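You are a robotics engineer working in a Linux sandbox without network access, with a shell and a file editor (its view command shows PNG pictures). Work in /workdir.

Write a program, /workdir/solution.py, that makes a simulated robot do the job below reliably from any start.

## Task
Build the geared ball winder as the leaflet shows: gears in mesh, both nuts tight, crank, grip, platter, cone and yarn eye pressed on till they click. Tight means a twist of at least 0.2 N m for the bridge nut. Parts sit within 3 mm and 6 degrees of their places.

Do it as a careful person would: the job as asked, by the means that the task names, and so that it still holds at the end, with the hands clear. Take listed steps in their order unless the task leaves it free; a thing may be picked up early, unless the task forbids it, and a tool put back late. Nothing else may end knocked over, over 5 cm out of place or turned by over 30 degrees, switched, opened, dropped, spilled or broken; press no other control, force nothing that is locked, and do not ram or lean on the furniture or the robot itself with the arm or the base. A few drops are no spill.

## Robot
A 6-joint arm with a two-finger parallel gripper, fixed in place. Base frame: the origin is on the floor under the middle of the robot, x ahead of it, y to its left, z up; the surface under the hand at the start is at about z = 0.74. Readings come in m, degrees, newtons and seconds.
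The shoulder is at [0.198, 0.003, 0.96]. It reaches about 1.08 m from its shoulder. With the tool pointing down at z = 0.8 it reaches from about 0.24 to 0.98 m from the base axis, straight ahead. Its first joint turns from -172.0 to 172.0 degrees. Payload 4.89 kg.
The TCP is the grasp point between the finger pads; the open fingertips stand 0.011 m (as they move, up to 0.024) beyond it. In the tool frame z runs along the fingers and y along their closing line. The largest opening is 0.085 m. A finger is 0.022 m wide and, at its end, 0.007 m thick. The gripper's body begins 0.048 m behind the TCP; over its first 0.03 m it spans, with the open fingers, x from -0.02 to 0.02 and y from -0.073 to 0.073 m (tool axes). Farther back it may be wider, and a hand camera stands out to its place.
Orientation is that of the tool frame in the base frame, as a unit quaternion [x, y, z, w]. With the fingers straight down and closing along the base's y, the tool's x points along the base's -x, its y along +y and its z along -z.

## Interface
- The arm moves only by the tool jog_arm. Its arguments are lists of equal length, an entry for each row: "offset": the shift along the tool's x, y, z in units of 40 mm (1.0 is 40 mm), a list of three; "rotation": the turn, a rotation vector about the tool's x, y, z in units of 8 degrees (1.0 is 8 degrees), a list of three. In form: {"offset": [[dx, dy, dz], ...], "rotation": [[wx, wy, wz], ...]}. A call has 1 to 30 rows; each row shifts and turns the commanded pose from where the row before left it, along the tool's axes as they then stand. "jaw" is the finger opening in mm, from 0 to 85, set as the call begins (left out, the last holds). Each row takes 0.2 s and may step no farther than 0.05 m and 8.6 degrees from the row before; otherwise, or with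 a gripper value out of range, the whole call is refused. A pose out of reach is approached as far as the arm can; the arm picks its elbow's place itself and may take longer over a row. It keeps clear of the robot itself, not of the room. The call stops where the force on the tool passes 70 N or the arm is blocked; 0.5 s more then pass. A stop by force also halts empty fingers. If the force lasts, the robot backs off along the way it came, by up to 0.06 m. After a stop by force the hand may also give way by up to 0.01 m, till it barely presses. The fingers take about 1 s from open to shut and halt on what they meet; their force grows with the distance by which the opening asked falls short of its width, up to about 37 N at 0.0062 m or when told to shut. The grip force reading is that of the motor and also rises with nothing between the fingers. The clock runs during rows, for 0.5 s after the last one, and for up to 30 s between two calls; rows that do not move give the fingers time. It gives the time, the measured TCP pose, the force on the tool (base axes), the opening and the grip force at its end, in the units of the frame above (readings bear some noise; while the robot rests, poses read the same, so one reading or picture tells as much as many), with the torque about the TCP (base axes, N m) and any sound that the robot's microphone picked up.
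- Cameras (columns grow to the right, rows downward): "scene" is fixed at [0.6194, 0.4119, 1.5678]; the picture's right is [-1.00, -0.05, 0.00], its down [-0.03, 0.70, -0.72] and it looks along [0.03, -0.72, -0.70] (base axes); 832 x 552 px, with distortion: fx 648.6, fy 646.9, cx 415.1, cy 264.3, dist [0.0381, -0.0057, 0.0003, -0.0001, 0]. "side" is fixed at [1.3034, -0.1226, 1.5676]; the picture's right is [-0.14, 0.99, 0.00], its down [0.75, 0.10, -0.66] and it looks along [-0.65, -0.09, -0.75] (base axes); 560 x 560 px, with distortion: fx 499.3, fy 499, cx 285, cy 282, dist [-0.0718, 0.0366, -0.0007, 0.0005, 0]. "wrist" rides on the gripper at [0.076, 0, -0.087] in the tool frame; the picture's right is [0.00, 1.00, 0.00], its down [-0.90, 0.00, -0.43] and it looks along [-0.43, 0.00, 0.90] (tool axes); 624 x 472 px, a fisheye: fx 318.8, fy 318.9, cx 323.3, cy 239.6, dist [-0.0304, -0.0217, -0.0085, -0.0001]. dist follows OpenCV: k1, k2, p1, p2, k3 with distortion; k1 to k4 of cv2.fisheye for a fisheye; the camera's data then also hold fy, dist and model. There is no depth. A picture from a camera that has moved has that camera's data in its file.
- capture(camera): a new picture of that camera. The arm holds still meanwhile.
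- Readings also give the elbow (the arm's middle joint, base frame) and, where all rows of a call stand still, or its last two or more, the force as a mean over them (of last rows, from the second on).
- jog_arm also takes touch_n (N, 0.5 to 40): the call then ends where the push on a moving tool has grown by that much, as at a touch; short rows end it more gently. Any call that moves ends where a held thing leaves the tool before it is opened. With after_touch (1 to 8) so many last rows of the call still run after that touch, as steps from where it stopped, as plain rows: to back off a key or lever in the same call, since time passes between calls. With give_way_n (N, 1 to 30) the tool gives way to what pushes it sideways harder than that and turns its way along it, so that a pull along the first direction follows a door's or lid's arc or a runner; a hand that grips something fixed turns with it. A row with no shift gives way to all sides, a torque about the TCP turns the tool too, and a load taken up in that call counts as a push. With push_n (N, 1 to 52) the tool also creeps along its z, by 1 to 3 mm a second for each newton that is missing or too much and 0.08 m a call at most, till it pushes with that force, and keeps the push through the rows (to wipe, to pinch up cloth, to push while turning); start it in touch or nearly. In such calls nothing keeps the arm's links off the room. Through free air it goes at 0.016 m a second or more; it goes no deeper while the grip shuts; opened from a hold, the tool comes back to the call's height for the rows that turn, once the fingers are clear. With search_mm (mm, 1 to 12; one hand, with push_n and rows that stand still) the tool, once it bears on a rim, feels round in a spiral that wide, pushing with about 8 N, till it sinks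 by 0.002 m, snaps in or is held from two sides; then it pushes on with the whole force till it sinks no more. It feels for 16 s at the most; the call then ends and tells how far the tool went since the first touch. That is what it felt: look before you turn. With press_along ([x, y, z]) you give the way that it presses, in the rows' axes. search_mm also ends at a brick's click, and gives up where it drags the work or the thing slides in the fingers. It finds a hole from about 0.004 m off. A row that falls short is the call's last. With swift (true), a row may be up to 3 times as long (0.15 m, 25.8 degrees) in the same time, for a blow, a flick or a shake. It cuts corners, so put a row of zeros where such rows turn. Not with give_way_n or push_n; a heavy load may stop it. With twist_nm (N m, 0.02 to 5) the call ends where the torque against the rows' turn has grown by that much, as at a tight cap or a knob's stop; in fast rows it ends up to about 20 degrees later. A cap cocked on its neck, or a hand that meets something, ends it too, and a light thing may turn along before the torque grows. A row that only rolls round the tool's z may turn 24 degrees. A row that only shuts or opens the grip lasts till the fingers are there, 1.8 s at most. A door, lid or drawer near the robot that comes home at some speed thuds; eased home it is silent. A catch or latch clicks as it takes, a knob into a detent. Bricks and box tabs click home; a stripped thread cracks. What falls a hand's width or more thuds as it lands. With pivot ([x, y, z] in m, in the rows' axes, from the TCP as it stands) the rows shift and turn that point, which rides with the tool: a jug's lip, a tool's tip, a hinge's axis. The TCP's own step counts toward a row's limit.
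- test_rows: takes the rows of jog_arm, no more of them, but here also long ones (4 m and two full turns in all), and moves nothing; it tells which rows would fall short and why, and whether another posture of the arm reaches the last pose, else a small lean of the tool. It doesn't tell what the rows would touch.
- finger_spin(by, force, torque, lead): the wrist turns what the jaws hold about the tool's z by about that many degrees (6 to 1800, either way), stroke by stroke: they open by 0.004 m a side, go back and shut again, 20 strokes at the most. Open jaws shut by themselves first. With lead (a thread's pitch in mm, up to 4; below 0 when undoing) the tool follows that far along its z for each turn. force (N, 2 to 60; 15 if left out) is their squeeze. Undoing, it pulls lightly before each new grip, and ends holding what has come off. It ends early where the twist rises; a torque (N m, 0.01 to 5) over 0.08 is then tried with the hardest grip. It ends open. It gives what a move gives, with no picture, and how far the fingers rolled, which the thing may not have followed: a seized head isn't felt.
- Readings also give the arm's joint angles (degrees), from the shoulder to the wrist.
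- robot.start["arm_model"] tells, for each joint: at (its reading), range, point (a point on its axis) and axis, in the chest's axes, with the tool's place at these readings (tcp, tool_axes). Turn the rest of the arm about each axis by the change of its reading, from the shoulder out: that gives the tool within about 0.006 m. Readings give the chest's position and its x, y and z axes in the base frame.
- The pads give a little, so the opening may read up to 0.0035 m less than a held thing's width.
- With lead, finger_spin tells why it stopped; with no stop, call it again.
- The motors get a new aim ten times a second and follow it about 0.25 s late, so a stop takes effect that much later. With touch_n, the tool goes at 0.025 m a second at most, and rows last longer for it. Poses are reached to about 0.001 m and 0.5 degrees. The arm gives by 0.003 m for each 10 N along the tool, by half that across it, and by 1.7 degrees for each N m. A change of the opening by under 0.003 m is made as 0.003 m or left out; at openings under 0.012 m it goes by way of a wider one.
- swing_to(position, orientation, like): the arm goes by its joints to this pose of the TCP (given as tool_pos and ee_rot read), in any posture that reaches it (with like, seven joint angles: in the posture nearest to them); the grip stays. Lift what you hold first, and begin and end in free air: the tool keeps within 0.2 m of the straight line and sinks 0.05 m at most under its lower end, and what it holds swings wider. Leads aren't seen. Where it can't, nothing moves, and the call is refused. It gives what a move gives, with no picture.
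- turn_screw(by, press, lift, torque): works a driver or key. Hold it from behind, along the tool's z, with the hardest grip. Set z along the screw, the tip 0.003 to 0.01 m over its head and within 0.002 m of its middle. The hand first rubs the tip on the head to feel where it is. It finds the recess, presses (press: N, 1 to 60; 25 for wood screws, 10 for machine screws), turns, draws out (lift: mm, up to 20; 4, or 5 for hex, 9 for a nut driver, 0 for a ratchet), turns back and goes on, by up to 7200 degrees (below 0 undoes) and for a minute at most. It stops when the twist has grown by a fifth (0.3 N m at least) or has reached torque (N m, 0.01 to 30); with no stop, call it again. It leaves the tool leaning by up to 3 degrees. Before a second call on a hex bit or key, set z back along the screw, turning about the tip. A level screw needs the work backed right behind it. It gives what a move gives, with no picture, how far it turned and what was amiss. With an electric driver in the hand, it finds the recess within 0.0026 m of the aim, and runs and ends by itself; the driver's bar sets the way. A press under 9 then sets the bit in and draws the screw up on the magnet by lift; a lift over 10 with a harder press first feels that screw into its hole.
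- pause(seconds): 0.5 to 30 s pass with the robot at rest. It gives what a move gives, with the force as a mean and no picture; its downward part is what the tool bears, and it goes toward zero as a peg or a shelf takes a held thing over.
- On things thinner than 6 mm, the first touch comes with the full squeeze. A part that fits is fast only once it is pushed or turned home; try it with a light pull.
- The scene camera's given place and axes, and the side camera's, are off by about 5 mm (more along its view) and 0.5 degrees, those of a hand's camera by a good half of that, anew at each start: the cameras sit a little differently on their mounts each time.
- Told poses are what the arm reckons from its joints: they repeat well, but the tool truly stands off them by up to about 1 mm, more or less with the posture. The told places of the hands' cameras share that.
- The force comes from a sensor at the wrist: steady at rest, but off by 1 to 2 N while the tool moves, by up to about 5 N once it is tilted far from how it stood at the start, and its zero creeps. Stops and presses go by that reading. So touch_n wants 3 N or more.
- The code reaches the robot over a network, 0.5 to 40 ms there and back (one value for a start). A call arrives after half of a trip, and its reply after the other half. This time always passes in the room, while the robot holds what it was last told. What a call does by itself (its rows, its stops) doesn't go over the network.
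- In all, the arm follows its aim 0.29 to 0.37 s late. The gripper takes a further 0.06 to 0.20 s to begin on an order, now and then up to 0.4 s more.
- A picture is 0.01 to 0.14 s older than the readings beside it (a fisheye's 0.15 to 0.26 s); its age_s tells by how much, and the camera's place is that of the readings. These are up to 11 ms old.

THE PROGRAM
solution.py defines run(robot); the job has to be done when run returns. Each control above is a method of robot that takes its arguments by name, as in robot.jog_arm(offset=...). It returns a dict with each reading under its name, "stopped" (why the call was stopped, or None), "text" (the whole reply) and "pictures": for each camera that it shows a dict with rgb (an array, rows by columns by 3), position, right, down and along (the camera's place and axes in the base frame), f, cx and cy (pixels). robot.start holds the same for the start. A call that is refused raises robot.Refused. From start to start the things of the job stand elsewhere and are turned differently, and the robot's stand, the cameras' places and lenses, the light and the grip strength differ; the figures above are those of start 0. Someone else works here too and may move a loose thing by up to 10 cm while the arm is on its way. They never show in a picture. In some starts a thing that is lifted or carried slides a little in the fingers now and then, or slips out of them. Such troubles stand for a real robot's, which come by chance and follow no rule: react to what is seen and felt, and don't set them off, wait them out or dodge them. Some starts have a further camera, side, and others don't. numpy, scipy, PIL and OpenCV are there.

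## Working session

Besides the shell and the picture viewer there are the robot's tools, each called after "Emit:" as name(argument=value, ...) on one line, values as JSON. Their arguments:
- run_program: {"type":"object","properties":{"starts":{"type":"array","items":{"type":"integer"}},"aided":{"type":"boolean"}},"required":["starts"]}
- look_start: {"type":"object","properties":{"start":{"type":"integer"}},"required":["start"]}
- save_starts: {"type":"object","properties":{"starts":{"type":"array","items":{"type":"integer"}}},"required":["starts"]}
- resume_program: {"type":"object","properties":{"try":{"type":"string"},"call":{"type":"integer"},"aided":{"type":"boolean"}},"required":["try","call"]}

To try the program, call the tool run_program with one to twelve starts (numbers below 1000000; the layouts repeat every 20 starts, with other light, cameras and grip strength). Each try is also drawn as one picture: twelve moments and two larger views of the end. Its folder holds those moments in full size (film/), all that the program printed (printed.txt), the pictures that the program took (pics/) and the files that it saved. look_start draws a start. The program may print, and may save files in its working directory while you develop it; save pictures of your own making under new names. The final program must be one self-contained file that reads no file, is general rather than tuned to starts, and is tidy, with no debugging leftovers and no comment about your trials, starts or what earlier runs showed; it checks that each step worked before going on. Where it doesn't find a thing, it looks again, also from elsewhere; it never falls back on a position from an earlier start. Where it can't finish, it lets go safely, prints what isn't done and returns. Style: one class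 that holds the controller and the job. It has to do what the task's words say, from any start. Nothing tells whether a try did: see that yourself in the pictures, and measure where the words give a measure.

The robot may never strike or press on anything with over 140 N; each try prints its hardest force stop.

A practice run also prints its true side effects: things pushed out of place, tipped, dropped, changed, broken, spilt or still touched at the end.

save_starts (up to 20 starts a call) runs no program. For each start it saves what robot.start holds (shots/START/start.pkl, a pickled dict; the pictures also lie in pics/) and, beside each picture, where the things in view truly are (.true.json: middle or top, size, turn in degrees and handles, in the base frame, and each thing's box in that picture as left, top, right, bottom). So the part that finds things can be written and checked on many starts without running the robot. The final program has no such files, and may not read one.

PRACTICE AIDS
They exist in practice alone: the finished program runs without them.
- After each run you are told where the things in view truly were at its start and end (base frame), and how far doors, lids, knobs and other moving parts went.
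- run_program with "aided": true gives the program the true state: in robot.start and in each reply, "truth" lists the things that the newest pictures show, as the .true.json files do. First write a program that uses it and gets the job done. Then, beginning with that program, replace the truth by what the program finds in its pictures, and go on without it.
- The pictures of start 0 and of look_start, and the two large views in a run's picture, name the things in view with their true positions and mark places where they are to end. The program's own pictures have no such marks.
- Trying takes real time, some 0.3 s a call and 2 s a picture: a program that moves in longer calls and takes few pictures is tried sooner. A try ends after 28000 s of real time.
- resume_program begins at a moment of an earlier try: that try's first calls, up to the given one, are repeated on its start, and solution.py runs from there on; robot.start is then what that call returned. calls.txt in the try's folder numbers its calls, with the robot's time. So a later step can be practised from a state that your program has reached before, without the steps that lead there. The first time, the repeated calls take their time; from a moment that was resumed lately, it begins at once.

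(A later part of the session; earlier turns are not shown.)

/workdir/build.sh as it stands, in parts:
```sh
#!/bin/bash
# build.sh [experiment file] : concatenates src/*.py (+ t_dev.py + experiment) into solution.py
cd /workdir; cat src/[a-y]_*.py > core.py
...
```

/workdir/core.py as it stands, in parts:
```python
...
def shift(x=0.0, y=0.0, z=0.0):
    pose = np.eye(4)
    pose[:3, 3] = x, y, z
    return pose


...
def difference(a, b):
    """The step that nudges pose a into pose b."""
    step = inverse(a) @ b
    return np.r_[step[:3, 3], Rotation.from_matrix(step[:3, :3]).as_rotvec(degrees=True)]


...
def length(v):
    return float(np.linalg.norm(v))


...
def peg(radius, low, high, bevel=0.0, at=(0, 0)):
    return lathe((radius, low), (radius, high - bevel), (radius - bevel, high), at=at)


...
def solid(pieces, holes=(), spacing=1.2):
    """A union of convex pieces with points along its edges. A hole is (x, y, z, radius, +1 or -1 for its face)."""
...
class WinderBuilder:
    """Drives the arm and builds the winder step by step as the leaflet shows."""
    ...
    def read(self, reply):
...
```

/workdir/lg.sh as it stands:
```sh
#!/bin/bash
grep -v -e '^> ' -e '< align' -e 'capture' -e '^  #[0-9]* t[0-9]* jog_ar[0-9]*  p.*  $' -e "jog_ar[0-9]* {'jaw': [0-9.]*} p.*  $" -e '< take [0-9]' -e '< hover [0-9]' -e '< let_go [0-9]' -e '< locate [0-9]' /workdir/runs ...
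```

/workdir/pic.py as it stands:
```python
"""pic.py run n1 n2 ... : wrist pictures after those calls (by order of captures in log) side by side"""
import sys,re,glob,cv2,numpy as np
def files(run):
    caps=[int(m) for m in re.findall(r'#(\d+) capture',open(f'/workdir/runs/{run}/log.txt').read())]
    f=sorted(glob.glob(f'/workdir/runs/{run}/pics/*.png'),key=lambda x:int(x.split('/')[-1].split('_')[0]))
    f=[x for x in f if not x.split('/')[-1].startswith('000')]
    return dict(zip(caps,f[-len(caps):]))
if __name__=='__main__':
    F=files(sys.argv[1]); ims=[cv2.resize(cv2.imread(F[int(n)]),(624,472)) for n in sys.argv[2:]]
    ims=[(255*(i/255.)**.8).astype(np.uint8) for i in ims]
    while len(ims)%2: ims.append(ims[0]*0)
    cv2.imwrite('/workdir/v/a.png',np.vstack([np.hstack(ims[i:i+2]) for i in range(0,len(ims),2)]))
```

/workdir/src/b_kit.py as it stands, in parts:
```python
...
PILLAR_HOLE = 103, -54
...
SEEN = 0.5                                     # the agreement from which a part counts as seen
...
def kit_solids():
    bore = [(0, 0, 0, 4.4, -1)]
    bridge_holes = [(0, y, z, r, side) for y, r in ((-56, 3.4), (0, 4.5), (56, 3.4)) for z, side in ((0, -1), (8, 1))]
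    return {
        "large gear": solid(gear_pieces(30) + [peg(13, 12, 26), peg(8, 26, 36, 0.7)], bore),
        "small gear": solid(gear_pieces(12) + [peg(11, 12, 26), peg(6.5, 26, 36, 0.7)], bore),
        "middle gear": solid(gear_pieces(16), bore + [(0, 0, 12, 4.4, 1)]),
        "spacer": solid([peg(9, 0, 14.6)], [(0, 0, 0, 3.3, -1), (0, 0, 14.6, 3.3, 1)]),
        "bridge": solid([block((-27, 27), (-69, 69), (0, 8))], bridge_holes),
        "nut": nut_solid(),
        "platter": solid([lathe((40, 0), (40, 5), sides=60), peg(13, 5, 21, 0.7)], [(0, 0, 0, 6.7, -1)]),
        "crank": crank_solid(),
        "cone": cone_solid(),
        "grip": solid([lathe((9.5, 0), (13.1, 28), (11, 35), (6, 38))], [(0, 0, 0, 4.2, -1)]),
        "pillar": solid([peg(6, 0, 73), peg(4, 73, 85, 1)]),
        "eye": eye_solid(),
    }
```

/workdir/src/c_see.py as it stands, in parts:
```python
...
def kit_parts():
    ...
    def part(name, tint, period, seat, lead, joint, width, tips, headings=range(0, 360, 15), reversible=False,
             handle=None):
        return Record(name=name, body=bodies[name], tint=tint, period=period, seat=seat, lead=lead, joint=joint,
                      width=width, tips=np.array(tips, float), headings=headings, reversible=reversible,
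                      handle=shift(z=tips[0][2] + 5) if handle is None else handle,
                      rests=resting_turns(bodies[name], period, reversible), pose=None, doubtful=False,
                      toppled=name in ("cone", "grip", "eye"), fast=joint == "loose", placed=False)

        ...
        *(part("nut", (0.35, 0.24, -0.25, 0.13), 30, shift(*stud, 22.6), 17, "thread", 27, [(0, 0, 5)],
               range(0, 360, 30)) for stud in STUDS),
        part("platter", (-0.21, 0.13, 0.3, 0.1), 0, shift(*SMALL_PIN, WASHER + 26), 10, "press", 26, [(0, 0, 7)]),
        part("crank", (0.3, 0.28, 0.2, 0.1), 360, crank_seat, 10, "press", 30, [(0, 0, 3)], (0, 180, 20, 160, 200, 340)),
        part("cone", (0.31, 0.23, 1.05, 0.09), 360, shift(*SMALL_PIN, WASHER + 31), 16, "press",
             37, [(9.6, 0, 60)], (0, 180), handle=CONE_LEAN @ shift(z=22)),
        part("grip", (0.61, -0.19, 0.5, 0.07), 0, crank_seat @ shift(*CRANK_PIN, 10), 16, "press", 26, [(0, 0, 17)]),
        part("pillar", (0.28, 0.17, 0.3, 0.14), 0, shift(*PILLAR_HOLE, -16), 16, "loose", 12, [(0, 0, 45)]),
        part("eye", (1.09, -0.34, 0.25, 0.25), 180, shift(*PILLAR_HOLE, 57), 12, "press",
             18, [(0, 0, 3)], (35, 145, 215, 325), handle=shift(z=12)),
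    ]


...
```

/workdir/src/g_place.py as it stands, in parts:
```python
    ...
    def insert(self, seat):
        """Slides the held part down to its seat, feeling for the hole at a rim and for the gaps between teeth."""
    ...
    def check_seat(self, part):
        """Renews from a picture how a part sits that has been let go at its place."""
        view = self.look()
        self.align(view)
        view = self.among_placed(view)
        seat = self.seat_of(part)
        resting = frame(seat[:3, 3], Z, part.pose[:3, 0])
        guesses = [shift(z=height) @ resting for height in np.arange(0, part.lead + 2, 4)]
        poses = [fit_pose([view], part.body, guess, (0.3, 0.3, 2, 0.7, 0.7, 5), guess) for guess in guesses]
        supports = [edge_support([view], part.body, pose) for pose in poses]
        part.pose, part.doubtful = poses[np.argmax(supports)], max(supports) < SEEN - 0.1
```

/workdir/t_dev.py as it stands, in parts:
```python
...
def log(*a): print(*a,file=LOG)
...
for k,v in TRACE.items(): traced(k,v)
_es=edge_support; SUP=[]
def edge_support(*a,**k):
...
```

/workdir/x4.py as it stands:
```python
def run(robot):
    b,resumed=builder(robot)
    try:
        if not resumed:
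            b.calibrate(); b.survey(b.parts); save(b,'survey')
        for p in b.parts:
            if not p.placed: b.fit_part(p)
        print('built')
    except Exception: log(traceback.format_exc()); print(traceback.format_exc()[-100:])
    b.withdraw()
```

Emit:
run_program(starts=[1,2,4,6], aided=true)

```text
start 1: the program ran to its end; ended at 1041 s after 462 calls; force stops 0; side effects: none; picture: runs/017_start1/film.png
truly, at the start (base frame, m): large gear middle [0.826, -0.131, 0.766], turned -35.0 degrees; middle gear middle [0.628, -0.008, 0.754], turned 129.0 degrees; small gear middle [0.729, 0.011, 0.766], turned 175.0 degrees; gear bridge middle [0.887, -0.003, 0.76], turned -135.0 degrees; bridge spacer middle [0.514, -0.194, 0.755], turned -100.0 degrees; bridge spacer middle [0.583, -0.041, 0.755], turned 71.0 degrees; guide pillar middle [0.371, -0.576, 0.792], turned -135.0 degrees; bridge nut middle [0.52, -0.128, 0.756], turned 169.0 degrees; bridge nut middle [0.685, -0.111, 0.756], turned -56.0 degrees; winder crank middle [0.375, -0.316, 0.761], turned -67.0 degrees; crank grip middle [0.383, -0.467, 0.76], turned -91.0 degrees; cone platter middle [0.499, -0.442, 0.758], turned -135.0 degrees; winding cone middle [0.292, -0.486, 0.769], turned -30.0 degrees; yarn eye middle [0.305, -0.346, 0.756], turned -146.0 degrees; cream napkin middle [0.343, -0.755, 0.762], its own corners [[0.451, -0.764, 0.741], [0.337, -0.822, 0.741], [0.273, -0.848, 0.741], [0.36, -0.696, 0.785]], 24% lying open
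truly, at the end (base frame, m): large gear middle [0.651, -0.206, 0.789], turned -38.0 degrees; middle gear middle [0.602, -0.254, 0.777], turned 145.0 degrees; small gear middle [0.572, -0.285, 0.789], turned 166.0 degrees; gear bridge middle [0.602, -0.255, 0.787], turned -135.0 degrees; bridge spacer middle [0.641, -0.294, 0.776], turned -114.0 degrees; bridge spacer middle [0.562, -0.215, 0.776], turned 55.0 degrees; guide pillar middle [0.497, -0.282, 0.795], turned -103.0 degrees; bridge nut middle [0.641, -0.294, 0.799], turned 135.0 degrees; bridge nut middle [0.562, -0.215, 0.799], turned -108.0 degrees; winder crank middle [0.667, -0.189, 0.81], turned -135.0 degrees; crank grip middle [0.688, -0.169, 0.827], turned -6.0 degrees; cone platter middle [0.572, -0.285, 0.808], turned -120.0 degrees; winding cone middle [0.57, -0.287, 0.846], turned -135.0 degrees; yarn eye middle [0.497, -0.282, 0.845], turned -135.0 degrees; ball winder base middle [0.608, -0.248, 0.777], turned -135.0 degrees; ball winder kit board middle [0.576, -0.216, 0.753], turned -135.0 degrees
built

start 2: the program ran to its end; ended at 1045 s after 456 calls; force stops 0; side effects: none; picture: runs/017_start2/film.png
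truly, at the start (base frame, m): large gear middle [0.82, -0.321, 0.766], turned 146.0 degrees; middle gear middle [0.67, -0.26, 0.754], turned -158.0 degrees; small gear middle [0.775, -0.126, 0.766], turned 21.0 degrees; gear bridge middle [0.888, -0.215, 0.76], turned -135.0 degrees; bridge spacer middle [0.639, -0.583, 0.755], turned -66.0 degrees; bridge spacer middle [0.59, -0.261, 0.755], turned -132.0 degrees; guide pillar middle [0.372, -0.788, 0.792], turned -135.0 degrees; bridge nut middle [0.523, -0.356, 0.756], turned 1.0 degrees; bridge nut middle [0.439, -0.445, 0.756], turned -135.0 degrees; winder crank middle [0.353, -0.531, 0.761], turned -68.0 degrees; crank grip middle [0.479, -0.634, 0.76], turned 0.0 degrees; cone platter middle [0.248, -0.61, 0.758], turned 137.0 degrees; winding cone middle [0.388, -0.617, 0.77], turned 69.0 degrees; yarn eye middle [0.476, -0.752, 0.756], turned 137.0 degrees
truly, at the end (base frame, m): large gear middle [0.651, -0.418, 0.789], turned 141.0 degrees; middle gear middle [0.602, -0.466, 0.777], turned -124.0 degrees; small gear middle [0.572, -0.497, 0.789], turned -15.0 degrees; gear bridge middle [0.602, -0.467, 0.787], turned -135.0 degrees; bridge spacer middle [0.562, -0.426, 0.776], turned -51.0 degrees; bridge spacer middle [0.641, -0.505, 0.776], turned -159.0 degrees; guide pillar middle [0.498, -0.494, 0.795], turned -120.0 degrees; bridge nut middle [0.641, -0.506, 0.799], turned -48.0 degrees; bridge nut middle [0.562, -0.427, 0.799], turned -161.0 degrees; winder crank middle [0.667, -0.401, 0.81], turned -136.0 degrees; crank grip middle [0.688, -0.381, 0.827], turned 16.0 degrees; cone platter middle [0.572, -0.497, 0.808], turned 154.0 degrees; winding cone middle [0.57, -0.499, 0.846],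 turned -136.0 degrees; yarn eye middle [0.498, -0.494, 0.845], turned -134.0 degrees; ball winder base middle [0.608, -0.46, 0.777], turned -135.0 degrees; ball winder kit board middle [0.576, -0.428, 0.753], turned -135.0 degrees
built

start 4: the program ran to its end; ended at 1010 s after 438 calls; force stops 0; side effects: none; picture: runs/017_start4/film.png
truly, at the start (base frame, m): large gear middle [0.81, -0.13, 0.766], turned -135.0 degrees; middle gear middle [0.678, -0.024, 0.754], turned 81.0 degrees; small gear middle [0.73, 0.033, 0.766], turned 54.0 degrees; gear bridge middle [0.887, -0.003, 0.76], turned -135.0 degrees; bridge spacer middle [0.652, -0.353, 0.755], turned -117.0 degrees; bridge spacer middle [0.583, -0.114, 0.755], turned 50.0 degrees; guide pillar middle [0.371, -0.576, 0.792], turned -135.0 degrees; bridge nut middle [0.723, -0.279, 0.756], turned 24.0 degrees; bridge nut middle [0.459, -0.191, 0.756], turned 105.0 degrees; winder crank middle [0.326, -0.338, 0.761], turned 60.0 degrees; crank grip middle [0.321, -0.458, 0.76], turned -110.0 degrees; cone platter middle [0.463, -0.432, 0.758], turned 16.0 degrees; winding cone middle [0.263, -0.409, 0.77], turned 56.0 degrees; yarn eye middle [0.402, -0.346, 0.756], turned -179.0 degrees; cream napkin middle [0.343, -0.755, 0.762], its own corners [[0.451, -0.764, 0.741], [0.337, -0.822, 0.741], [0.273, -0.848, 0.741], [0.36, -0.696, 0.785]], 24% lying open
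truly, at the end (base frame, m): large gear middle [0.65, -0.205, 0.789], turned -147.0 degrees; middle gear middle [0.602, -0.254, 0.777], turned 102.0 degrees; small gear middle [0.571, -0.285, 0.789], turned 15.0 degrees; gear bridge middle [0.602, -0.255, 0.787], turned -135.0 degrees; bridge spacer middle [0.561, -0.214, 0.776], turned -101.0 degrees; bridge spacer middle [0.641, -0.294, 0.776], turned 34.0 degrees; guide pillar middle [0.498, -0.282, 0.795], turned -102.0 degrees; bridge nut middle [0.641, -0.294, 0.799], turned 15.0 degrees; bridge nut middle [0.562, -0.215, 0.799], turned 72.0 degrees; winder crank middle [0.667, -0.189, 0.81], turned -136.0 degrees; crank grip middle [0.688, -0.169, 0.827], turned -13.0 degrees; cone platter middle [0.571, -0.285, 0.808], turned 31.0 degrees; winding cone middle [0.57, -0.287, 0.846], turned -135.0 degrees; yarn eye middle [0.498, -0.282, 0.845], turned -134.0 degrees; ball winder base middle [0.608, -0.247, 0.777], turned -135.0 degrees; ball winder kit board middle [0.576, -0.216, 0.753], turned -135.0 degrees
built

start 6: the program ran to its end; ended at 1033 s after 458 calls; force stops 0; side effects: none; picture: runs/017_start6/film.png
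truly, at the start (base frame, m): large gear middle [0.725, -0.19, 0.766], turned 43.0 degrees; middle gear middle [0.608, -0.104, 0.754], turned -133.0 degrees; small gear middle [0.63, -0.027, 0.766], turned 59.0 degrees; gear bridge middle [0.817, -0.074, 0.76], turned -135.0 degrees; bridge spacer middle [0.502, -0.208, 0.755], turned 142.0 degrees; bridge spacer middle [0.647, -0.36, 0.755], turned 151.0 degrees; guide pillar middle [0.301, -0.647, 0.792], turned -135.0 degrees; bridge nut middle [0.433, -0.253, 0.756], turned 78.0 degrees; bridge nut middle [0.364, -0.266, 0.756], turned -125.0 degrees; winder crank middle [0.262, -0.498, 0.761], turned 113.0 degrees; crank grip middle [0.269, -0.609, 0.76], turned -153.0 degrees; cone platter middle [0.428, -0.512, 0.758], turned -135.0 degrees; winding cone middle [0.329, -0.563, 0.77], turned -152.0 degrees; yarn eye middle [0.175, -0.544, 0.756], turned -36.0 degrees; ball winder base middle [0.538, -0.318, 0.777], turned -135.0 degrees; ball winder kit board middle [0.506, -0.286, 0.753], turned -135.0 degrees
truly, at the end (base frame, m): large gear middle [0.58, -0.276, 0.789], turned 20.0 degrees; middle gear middle [0.531, -0.325, 0.777], turned -101.0 degrees; small gear middle [0.501, -0.356, 0.789], turned 15.0 degrees; gear bridge middle [0.53, -0.324, 0.787], turned -135.0 degrees; bridge spacer middle [0.491, -0.285, 0.776], turned 141.0 degrees; bridge spacer middle [0.57, -0.364, 0.776], turned 150.0 degrees; guide pillar middle [0.427, -0.353, 0.795], turned -120.0 degrees; bridge nut middle [0.57, -0.364, 0.799], turned 44.0 degrees; bridge nut middle [0.491, -0.285, 0.799], turned -167.0 degrees; winder crank middle [0.597, -0.26, 0.81], turned -136.0 degrees; crank grip middle [0.617, -0.24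, 0.827], turned 3.0 degrees; cone platter middle [0.501, -0.356, 0.808], turned -105.0 degrees; winding cone middle [0.499, -0.358, 0.846], turned -135.0 degrees; yarn eye middle [0.427, -0.353, 0.845], turned -134.0 degrees; ball winder base middle [0.538, -0.318, 0.777], turned -135.0 degrees; ball winder kit board middle [0.506, -0.286, 0.753], turned -135.0 degrees
built
```

```bash
cd /workdir; cat > ev.sh <<'EOF'
#!/bin/bash
# unusual events of runs
for r in "$@"; do echo "=== $r"; grep -e RAISED -e search_mm -e 'left the tool' -e press_from -e put_aside -e freeing -e 'doubt True' -e 'click [0-9]*s False' -e heard -e Traceback runs/$r/log.txt | grep -v "'heard': 'snap'" | sed "s/'press_along': [^]]*]//" | cut -c1-${W:-190} | head -${N:-12}; done
EOF
chmod +x ev.sh; ./ev.sh 017_start{1,2,4,6}; grep -e '< check_seat' -e finger runs/017_start2/log.txt | cut -c1-210; grep -h '< align' runs/017_start*/log.txt | sed 's/.*sup //' | sort -n | awk '{a[NR]=$1} END{print a[1],a[2],a[3],a[int(NR/2)],a[NR]}'; grep -c snap runs/017_start*/log.txt; grep -h '< close_on' runs/017_start*/log.txt | sed 's/.*sup //' | sort -n | head -8 | xargs
```

```text
=== 017_start1
  #76 t120 jog_ar7 {'push_n': 9, , 'search_mm': 3} p[-60.4   0.2  40.2] F[-2.2 -0.3  4. ] g25.6 stopped in row 7: it sank and bears again, or is held from two sides; the commanded pose is no
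  #391 t901 jog_ar7 {'push_n': 9, , 'search_mm': 3} p[105.2 -52.5  66.8] F[-0.8 -0.6  6.8] g11.5  {'the tool went since the first touch': [-0.0012, -0.0017, -0.002]} 16s
  #394 t920 jog_ar7 {'push_n': 9, , 'search_mm': 3} p[103.  -52.5  64.9] F[0.5 0.7 7. ] g11.5  {'the tool went since the first touch': [0.0027, 0.0009, -0.002]} 15s
  #445 t1004 jog_ar7 {'push_n': 9, , 'search_mm': 3} p[104.7 -53.   87.1] F[-0.5 -0.6  7.6] g17.6  {'the tool went since the first touch': [-0.0017, -0.0019, -0.0001]} 16s
  #448 t1023 jog_ar7 {'push_n': 9, , 'search_mm': 3} p[104.2 -56.1  87.1] F[ 0.  -0.2  7.5] g17.6  {'the tool went since the first touch': [-0.0016, 0.0022, -0.0002]} 17s
=== 017_start2
> press_from_above crank
< press_from_above 3s  
  #394 t922 jog_ar30  p[303.5  24.2  59.1] F[-0.6  0.1 -0.7] g0.0 stopped in row 26: the held thing left the tool; the commanded pose is now the measured one  
  #439 t1007 jog_ar7 {'push_n': 9, , 'search_mm': 3} p[106.1 -53.8  87.7] F[0.6 0.3 7.1] g17.7  {'the tool went since the first touch': [-0.0017, -0.0015, 0.0001]} 16s
  #442 t1026 jog_ar7 {'push_n': 9, , 'search_mm': 3} p[107.6 -55.9  87.4] F[0.7 0.3 6.8] g17.7  {'the tool went since the first touch': [-0.0029, 0.0, -0.0002]} 19s
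=== 017_start4
  #163 t244 jog_ar7 {'push_n': 9, , 'search_mm': 3} p[ 9.2 30.3 37.7] F[-1.4  1.1  2.2] g54.0 stopped in row 7: it sank and bears again, or is held from two sides; the commanded pose is now 
  #421 t972 jog_ar7 {'push_n': 9, , 'search_mm': 3} p[104.5 -53.4  87.3] F[-0.5 -0.1  7.7] g17.5  {'the tool went since the first touch': [-0.0019, -0.0016, -0.0001]} 17s
  #424 t992 jog_ar7 {'push_n': 9, , 'search_mm': 3} p[107.1 -55.7  87.2] F[0.1 0.1 7.7] g17.5  {'the tool went since the first touch': [-0.0029, -0.0005, -0.0001]} 18s
=== 017_start6
> freeing grip
< freeing 0s [320.76  18.12 -11.29] tilt83.2 yaw-89.8 
  #441 t996 jog_ar7 {'push_n': 9, , 'search_mm': 3} p[106.4 -54.2  88.3] F[0.4 0.9 7.9] g17.5  {'the tool went since the first touch': [-0.0016, -0.0015, 0.0001]} 17s
  #444 t1015 jog_ar7 {'push_n': 9, , 'search_mm': 3} p[109.4 -54.5  88.2] F[0.7 0.9 7.9] g17.5  {'the tool went since the first touch': [-0.0021, -0.0023, -0.0002]} 19s
< check_seat 2s doubt False off [-0.1 -0.1 -0.5] turned 0.2 [-59.88  -0.09   1.29] tilt0.2 yaw131.9 TRUE-belief [ 0.2 -0.3  0.7] tilt0 yaw-84 z[0.771, 0.807] sup 0.77 0.76 0.29 0.28 0.19 0.21 0.21 0.18
< check_seat 2s doubt False off [-0.3  0.3 -0.9] turned 0.3 [52.13  0.35  0.94] tilt0.3 yaw120.1 TRUE-belief [-0.7 -0.2  0.9] tilt0 yaw120 z[0.771, 0.807] sup 0.73 0.72 0.31 0.30 0.17 0.19 0.17 0.18
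< check_seat 2s doubt False off [-0.1 -0.1  0.2] turned 0.3 [ 9.79 -0.11  2.02] tilt0.3 yaw168.6 TRUE-belief [-0.3 -0.5 -0.2] tilt0 yaw11 z[0.771, 0.783] sup 0.75 0.75 0.29 0.28 0.28 0.20
< check_seat 2s doubt False off [-0.4 -0.1 -1.3] turned 0.5 [ 9.5  55.85 -1.26] tilt0.5 yaw104.5 TRUE-belief [-0.3 -0.4  0.9] tilt0 yaw-24 z[0.769, 0.784] sup 0.57 0.47 0.47 0.48 0.45 0.29 0.16 0.14 0.15 0.17 0
< check_seat 2s doubt False off [-0.2 -0.1 -1.2] turned 0.7 [  9.62 -56.1   -1.25] tilt0.7 yaw150.3 TRUE-belief [ 0.3 -0.5  0.9] tilt0 yaw84 z[0.769, 0.784] sup 0.64 0.63 0.41 0.41 0.35 0.23 0.23 0.22 0.16 0.18
< check_seat 2s doubt False off [ 0.1  0.4 -0.5] turned 0.5 [ 9.95  0.36 14.11] tilt0.5 yaw179.9 TRUE-belief [ 0.4 -1.3  0.7] tilt0 yaw0 z[0.784, 0.792] sup 0.89 0.89 0.89 0.89 0.33 0.33 0.33
  #182 t338 finger0 {'by': 1800, 'force': 20, 'torque': 0.35, 'lead': 1.0} p[ 9.8 56.8 54.2] F[-0.2  0.2 -0.2] g38.4  {'fingers rolled': 1060.0, 'strokes': 7} 37s
  #183 t401 finger0 {'by': 1800, 'force': 20, 'torque': 0.35, 'lead': 1.0} p[ 9.7 57.6 52.6] F[-0.3 -0.  -0.9] g38.4  {'fingers rolled': 900.0, 'strokes': 6} 39s
  #184 t436 finger0 {'by': 1488, 'force': 20, 'torque': 0.35, 'lead': 1.0} p[ 9.8 56.9 53. ] F[ 0.5 -0.1 -0.8] g38.4 the twist at the wrist rose to the torque asked for {'fingers rolled': 203.0, 'strokes': 4} 2
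< check_seat 1s doubt False off [ 0.  -0.2 -0.2] turned 2.9 [ 9.89 55.85 22.38] tilt0.3 yaw117.1 TRUE-belief [ 0.  -0.8 -0.6] tilt0 yaw87 z[0.791, 0.807] sup 0.84 0.84 0.30 0.30 0.25
  #204 t523 finger0 {'by': 1800, 'force': 20, 'torque': 0.35, 'lead': 1.0} p[ 10.2 -54.7  55.8] F[ 0.5 -0.6 -0.2] g41.1  {'fingers rolled': 1060.0, 'strokes': 7} 36s
  #205 t586 finger0 {'by': 1800, 'force': 20, 'torque': 0.35, 'lead': 1.0} p[ 10.1 -55.3  53.9] F[ 0.4 -0.3 -0.6] g41.1  {'fingers rolled': 900.0, 'strokes': 6} 35s
  #206 t629 finger0 {'by': 1566, 'force': 20, 'torque': 0.35, 'lead': 1.0} p[  9.6 -55.4  53.5] F[ 0.4 -0.3 -0.5] g40.5 the twist at the wrist rose to the torque asked for {'fingers rolled': 208.0, 'strokes': 5
< check_seat 1s doubt False off [ 0.  -0.  -0.2] turned 4.1 [  9.87 -56.04  22.41] tilt0.2 yaw94.1 TRUE-belief [ 0.4 -1.1 -0.7] tilt0 yaw-26 z[0.791, 0.807] sup 0.85 0.85 0.34 0.32 0.23
< check_seat 1s doubt False off [-0.3  0.5 -0.3] turned 0.3 [52.12  0.53 27.49] tilt0.3 yaw148.7 TRUE-belief [-0.  -0.2  0.7] tilt0 yaw-71 z[0.797, 0.818] sup 0.80 0.80 0.49
< check_seat 1s doubt False off [0.1 0.2 2.3] turned 0.8 [-59.91  -0.17  30.06] tilt0.8 yaw179.3 TRUE-belief [ 0.3 -0.8 -2.6] tilt0 yaw-1 z[0.797, 0.823] sup 0.77 0.77 0.77
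< check_seat 1s doubt False off [-0.6 -0.3  0.2] turned 0.7 [-59.24   0.26  27.98] tilt0.4 yaw179.3 TRUE-belief [ 0.4 -0.1 -0.4] tilt0 yaw-1 z[0.797, 0.823] sup 0.73 0.72 0.72
< check_seat 2s doubt False off [-0.4  0.3  0.2] turned 2.2 [52.07  0.27 33.05] tilt0.3 yaw-2.2 TRUE-belief [ 0.3 -0.4  0.1] tilt0 yaw-1 z[0.802, 0.889] sup 0.79 0.78 0.75 0.46 0.44
< check_seat 2s doubt False off [0.1 0.1 0.7] turned 0.4 [-111.18    1.07   38.48] tilt0.4 yaw-44.6 TRUE-belief [ 0.  -0.4  0.3] tilt0 yaw151 z[0.808, 0.846] sup 0.92 0.92 0.91 0.51 0.18
< check_seat 1s doubt False off [-0.1  0.1 -1. ] turned 0.1 [102.86 -53.9  -17.01] tilt0.1 yaw15.2 TRUE-belief [-0.4 -0.1  0.2] tilt0 yaw14 z[0.753, 0.838] sup 0.54 0.47 0.47 0.49 0.48
< check_seat 2s doubt False off [-0.5 -0.1  1.7] turned 0.5 [103.19 -54.17  58.73] tilt0.5 yaw179.8 TRUE-belief [ 1.  -0.5 -0.1] tilt0 yaw1 z[0.828, 0.862] sup 0.78 0.78 0.78 0.31
0.63 0.69 0.74 0.92 0.99
runs/017_start1/log.txt:5
runs/017_start2/log.txt:5
runs/017_start4/log.txt:5
runs/017_start6/log.txt:5
0.53 0.57 0.57 0.60 0.61 0.62 0.65 0.66
```

View /workdir/runs/017_start2/film.png

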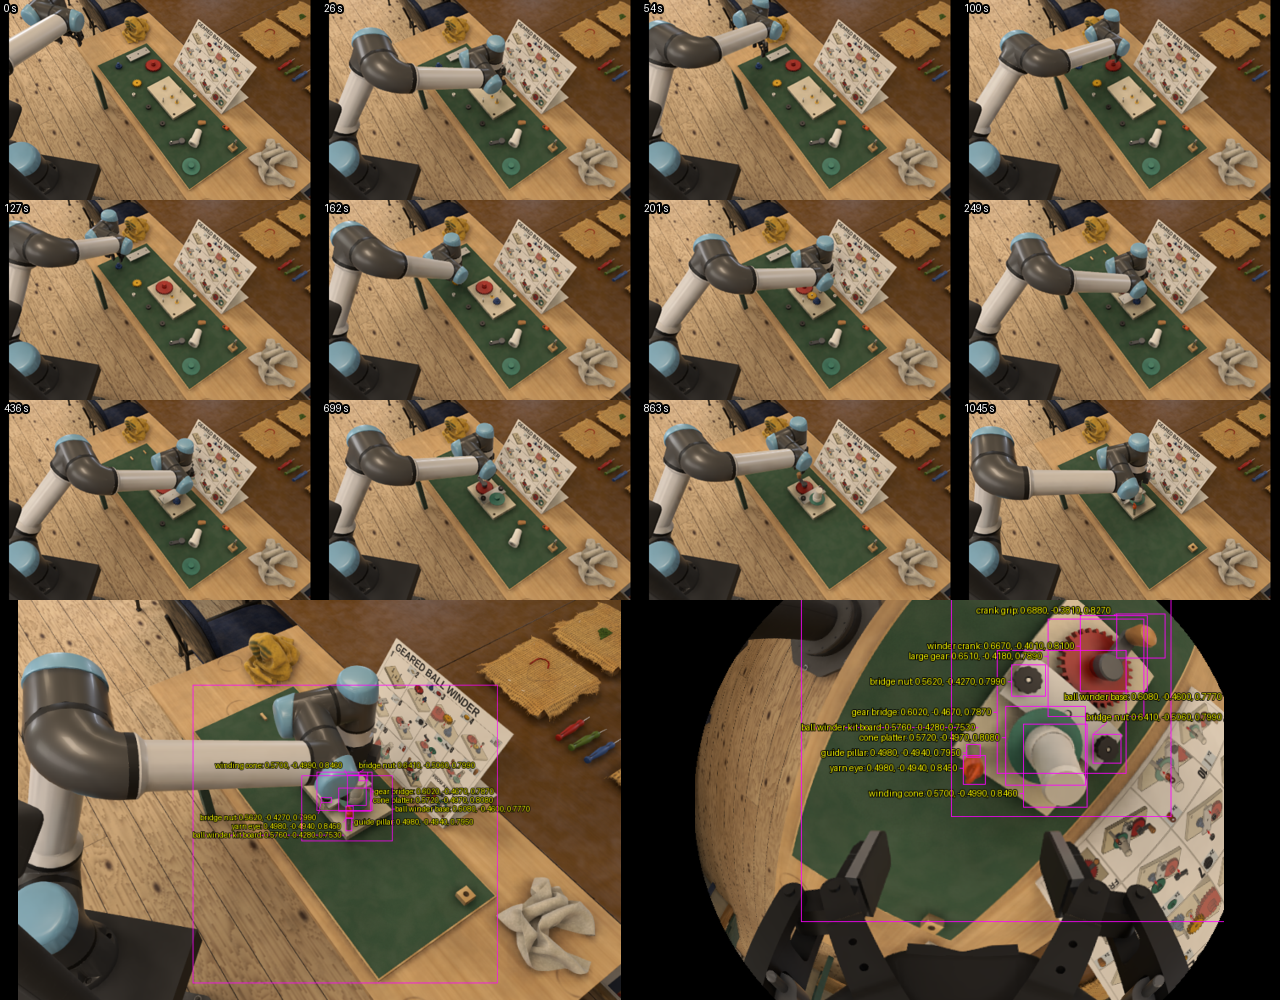

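```bash
cd /workdir; ./lg.sh 017_start2 170 | sed -n '/#394/,/checkpoint.*pillar/p' | sed "s/'press_along': [^]]*]//" | head -40; echo; ./lg.sh 017_start1 170 | sed -n '/checkpoint.*grip/,/checkpoint.*pillar/p' | sed "s/'press_along': [^]]*]//" | head -30;  ./lg.sh 017_start1 170 | sed -n '/checkpoint.*survey/,/checkpoint.*large/p' | sed "s/'press_along': [^]]*]//" | head -30
```

```text
== checkpoint 358 grip
< fit_part 37s  
< top_grasp 0s 28 
  #363 t852 jog_ar10 {'touch_n': 7} p[400.1  66.4  51.1] F[-0.2 -1.3 -0.1] g28.3   
< close_on 5s  sup 0.53
  #365 t857 jog_ar7 {'touch_n': 8} p[399.9  66.2  81.2] F[ 0.  -1.6 -1. ] g11.5   
< check_hand 0s in_hand [ 0.94 -1.19 70.4 ] axis[ 0.01  0.03 -1.  ] x-105.1 agree 0.34 TRUE-belief [0.  0.4 0.1] tilt0 yaw0 z[0.78, 0.865] 
< check_hand 0s in_hand [ 1.77 -1.13 70.44] axis[-0.    0.02 -1.  ] x-105.3 agree 0.47 TRUE-belief [ 0.3 -0.2  0.7] tilt2 yaw30 z[0.774, 0.859] 
  #372 t865 jog_ar10 {'touch_n': 6} p[102.8 -51.5  54.2] F[-0.4 -0.9 -0.1] g11.5 TOUCH10  
< insert 1s over -0.2 [102.8  -53.1  -16.24] tilt0.1 yaw30.2 
< check_seat 1s doubt False off [-0.2  0.  14.9] turned 0.5 [102.84 -53.98  -1.12] tilt0.5 yaw29.5 TRUE-belief [  1.2   0.6 -15.2] tilt0 yaw30 z[0.753, 0.838] sup 0.56 0.
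< top_grasp 0s 28 
  #381 t875 jog_ar10 {'touch_n': 7} p[101.9 -53.3  69. ] F[-0.5 -1.4 -0.3] g27.5   
< close_on 4s  sup 0.57
  #383 t879 jog_ar4 {'touch_n': 8} p[102.4 -53.   89.1] F[-0.3 -1.  -1.6] g11.5   
< check_hand 0s in_hand [-0.83 -0.92 70.26] axis[ 0.01  0.02 -1.  ] x-104.9 agree 0.38 TRUE-belief [ -0.5   0.2 -14.1] tilt0 yaw30 z[0.773, 0.858] 
< check_hand 0s in_hand [ 2.42 -0.65 70.36] axis[-0.02  0.02 -1.  ] x-104.9 agree 0.54 TRUE-belief [  1.4  -0.  -14.6] tilt1 yaw28 z[0.76, 0.845] 
  #390 t884 jog_ar10 {'touch_n': 6} p[103.1 -52.8  68.7] F[-1.8 -0.7  0.3] g11.5 TOUCH5  
  #391 t901 jog_ar7 {'push_n': 9, , 'search_mm': 3} p[105.2 -52.5  66.8] F[-0.8 -0.6  6.8] g11.5  {'the tool went since the first touch':
  #393 t903 jog_ar6 {'touch_n': 6} p[105.  -54.   66.9] F[1.9 0.1 1.5] g11.5 TOUCH3  
  #394 t920 jog_ar7 {'push_n': 9, , 'search_mm': 3} p[103.  -52.5  64.9] F[0.5 0.7 7. ] g11.5  {'the tool went since the first touch': [0
  #396 t922 jog_ar6 {'touch_n': 6} p[103.  -52.5  65. ] F[-0.5 -1.   0.1] g11.5 TOUCH3  
  #397 t923 jog_ar6 {'touch_n': 6} p[103.  -52.6  65. ] F[-0.4 -0.9  0.1] g11.5 TOUCH3  
  #398 t924 jog_ar6 {'touch_n': 6} p[103.  -52.6  65. ] F[-0.4 -1.  -0.1] g11.5 TOUCH3  
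< insert 37s over 10.6 [102.68 -53.9   -5.38] tilt0.2 yaw30.1 
< check_seat 2s doubt False off [ 0.   0.2 -0.3] turned 0.6 [103.04 -53.83 -16.33] tilt0.6 yaw29.0 TRUE-belief [0.2 0.7 0. ] tilt0 yaw31 z[0.753, 0.838] sup 0.61 0.56 0.5
== checkpoint 402 pillar
== checkpoint 58 survey
< top_grasp 0s 42 
  #63 t100 jog_ar10 {'touch_n': 7} p[-237.1   72.7   17. ] F[ 0.  -0.6  0.5] g42.4   
< close_on 8s  sup 0.75
  #65 t104 jog_ar4 {'touch_n': 8} p[-237.1   72.4   36.9] F[-0.1 -0.1 -1.5] g25.6   
< check_hand 0s in_hand [ 1.47 -0.78 38.45] axis[-0.01 -0.   -1.  ] x164.8 agree 0.60 TRUE-belief [1. 1. 1.] tilt0 yaw100 z[0.768, 0.804] 
< check_hand 0s in_hand [ 0.91 -0.93 38.39] axis[-0.  0. -1.] x164.8 agree 0.58 TRUE-belief [0.8 0.5 0.8] tilt0 yaw96 z[0.806, 0.842] 
< check_hand 0s in_hand [ 0.99 -1.04 38.61] axis[ 0.  0. -1.] x164.9 agree 0.56 TRUE-belief [0.9 0.7 1.1] tilt0 yaw96 z[0.805, 0.842] 
  #75 t112 jog_ar15 {'touch_n': 6} p[-61.7   0.9  68.3] F[-0.1 -0.6 -1.3] g25.6 TOUCH6  
  #76 t120 jog_ar7 {'push_n': 9, , 'search_mm': 3} p[-60.4   0.2  40.2] F[-2.2 -0.3  4. ] g25.6 stopped in row 7: it sank and bears again, 
  #78 t122 jog_ar2 {'touch_n': 6} p[-60.4   0.4  40.3] F[-0.7  0.   3.6] g25.6   
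< insert 13s over -0.1 [-59.41   0.23   1.71] tilt0.8 yaw132.1 
< check_seat 2s doubt False off [ 0.4  0.2 -0.7] turned 0.8 [-59.36   0.19   1.11] tilt0.1 yaw132.8 TRUE-belief [0.3 0.6 1.3] tilt0 yaw97 z[0.771, 0.807] sup 0.73 0.73 0.
== checkpoint 82 large gear
```

```bash
cd /workdir; grep -A32 '#394 ' runs/017_start2/log.txt | grep -v -e capture -e '^> ' -e 'jog_ar1 ' | cut -c1-150; sed -n '/#59 /,/#64 /p' runs/017_start1/log.txt | cut -c1-120; grep -h '< check_hand' runs/017_start*/log.txt | sed 's/.*TRUE-belief \[\([^]]*\)\].*/\1/' | awk '{if ($1*$1+$2*$2+$3*$3>6) print}'
```

```text
  #394 t922 jog_ar30  p[303.5  24.2  59.1] F[-0.6  0.1 -0.7] g0.0 stopped in row 26: the held thing left the tool; the commanded pose is now the measu
  #395 t923 jog_ar2  p[303.5  24.2  59.3] F[-0.9  0.2 -0.6] g0.0   
< recover 0s  
  #397 t929 jog_ar23 {'jaw': 85} p[334.4  19.4  88.4] F[ 0.   0.3 -1.4] g85.2   
  #400 t933 jog_ar13 {'jaw': 85} p[307.8  28.   88.4] F[ 0.   0.2 -0.7] g85.2   
< spot 1s 0.91 [343.36  18.    -9.48] tilt101.3 yaw84.7 
< confirm 1s True 0.91 [343.36  18.    -9.48] tilt101.3 yaw84.7 TRUE-belief [-0.2 -0.8 -0.4] tilt102 yaw84 z[0.742, 0.77] 
< locate 4s  
< righting 0s 34 leans 45 42 [317.25   2.86 -18.9 ] tilt14.0 yaw44.5 
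  #403 t938 jog_ar12 {'jaw': 34} p[395.   15.   32.5] F[ 2.1  0.2 -1. ] g34.3   
  #407 t943 jog_ar10 {'touch_n': 7} p[368.1  16.8   5.5] F[ 1.8 -0.4 -0.5] g34.3   
  #408 t945 jog_ar7 {'jaw': 0} p[368.1  16.8   5.4] F[ 1.6 -0.3 -0.5] g19.6   
< close_on 4s  sup 0.70
  #409 t947 jog_ar4 {'touch_n': 8} p[368.  17.  25.] F[ 1.7 -0.4 -1.2] g19.6   
< check_hand 0s in_hand [-7.62  0.28 27.92] axis[ 0.84  0.04 -0.54] x-94.3 agree 0.07 TRUE-belief [-0.3 -0.7 -0.2] tilt103 yaw83 z[0.762, 0.789] 
  #59 t94 jog_ar15 {'jaw': 42} p[-235.7   72.9   55.2] F[-0.1 -0.4  0.4] g42.4   
  #60 t96 jog_ar1  p[-236.9   73.    55.1] F[-0.  -0.3  0.2] g42.4   
  #61 capture
  #62 t97 jog_ar1  p[-236.9   73.    55.1] F[-0.1 -0.1  0.1] g42.4   
  #63 t100 jog_ar10 {'touch_n': 7} p[-237.1   72.7   17. ] F[ 0.  -0.6  0.5] g42.4   
  #64 t102 jog_ar7 {'jaw': 0} p[-237.1   72.6   17.2] F[-0.1 -0.4  0.7] g25.6   
 -0.5   0.2 -14.1
  1.4  -0.  -14.6
```

```bash
cd /workdir; python3 - <<'EOF'
def sub(path, old, new):
    s=open(path).read(); assert s.count(old)==1,(path,old,s.count(old)); open(path,'w').write(s.replace(old,new))
sub('src/c_see.py','shift(*PILLAR_HOLE, 57), 12, "press"','shift(*PILLAR_HOLE, 59), 10, "press"')
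sub('src/b_kit.py','solid([peg(6, 0, 73), peg(4, 73, 85, 1)])','solid([peg(6, 0, 75), peg(4, 75, 85, 1)])')
sub('src/g_place.py','''        part.pose, part.doubtful = poses[np.argmax(supports)], max(supports) < SEEN - 0.1
''','''        best = 0 if supports[0] > max(supports) - 0.1 else np.argmax(supports)
        part.pose, part.doubtful = poses[best], supports[best] < SEEN - 0.1
''')
s=open('t_dev.py').read()
s=s.replace('_es=edge_support;','''_jog=WinderBuilder.jog; AIM=open('aim.txt','w',buffering=1)
def jog(self,poses,**o):
    a,k=self.aim,self.aim_readings; r=_jog(self,poses,**o)
    if not r and 'push_n' not in o: print(self.robot.n,k,round(length((poses[-1]-a)[:3,3]),1),*self.tool[:3,3].round(0),*(self.tool-poses[-1])[:3,3].round(2),*(self.aim-poses[-1])[:3,3].round(2),round(length(self.force),1),round(length(difference(self.tool,poses[-1])[3:]),2),file=AIM)
    return r
WinderBuilder.jog=jog
_es=edge_support;''')
open('t_dev.py','w').write(s)
EOF
./build.sh x4.py; python3 - <<'EOF'
import sys; sys.path.insert(0,'/workdir')
import pic,re
L=open('/workdir/runs/017_start2/log.txt').read().split('\n')
last=None
for l in L:
    m=re.match(r'  #(\d+) capture',l)
    if m: last=m[1]
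    if l.startswith('> check_seat') : name=l[13:]
    if l.startswith('< check_seat'): print(name,last,end='; ')
EOF
```

```text
large gear 76; small gear 94; middle gear 112; spacer 130; spacer 148; bridge 166; nut 188; nut 210; platter 232; crank 253; crank 261; cone 311; grip 360; pillar 378; eye 453; 
```

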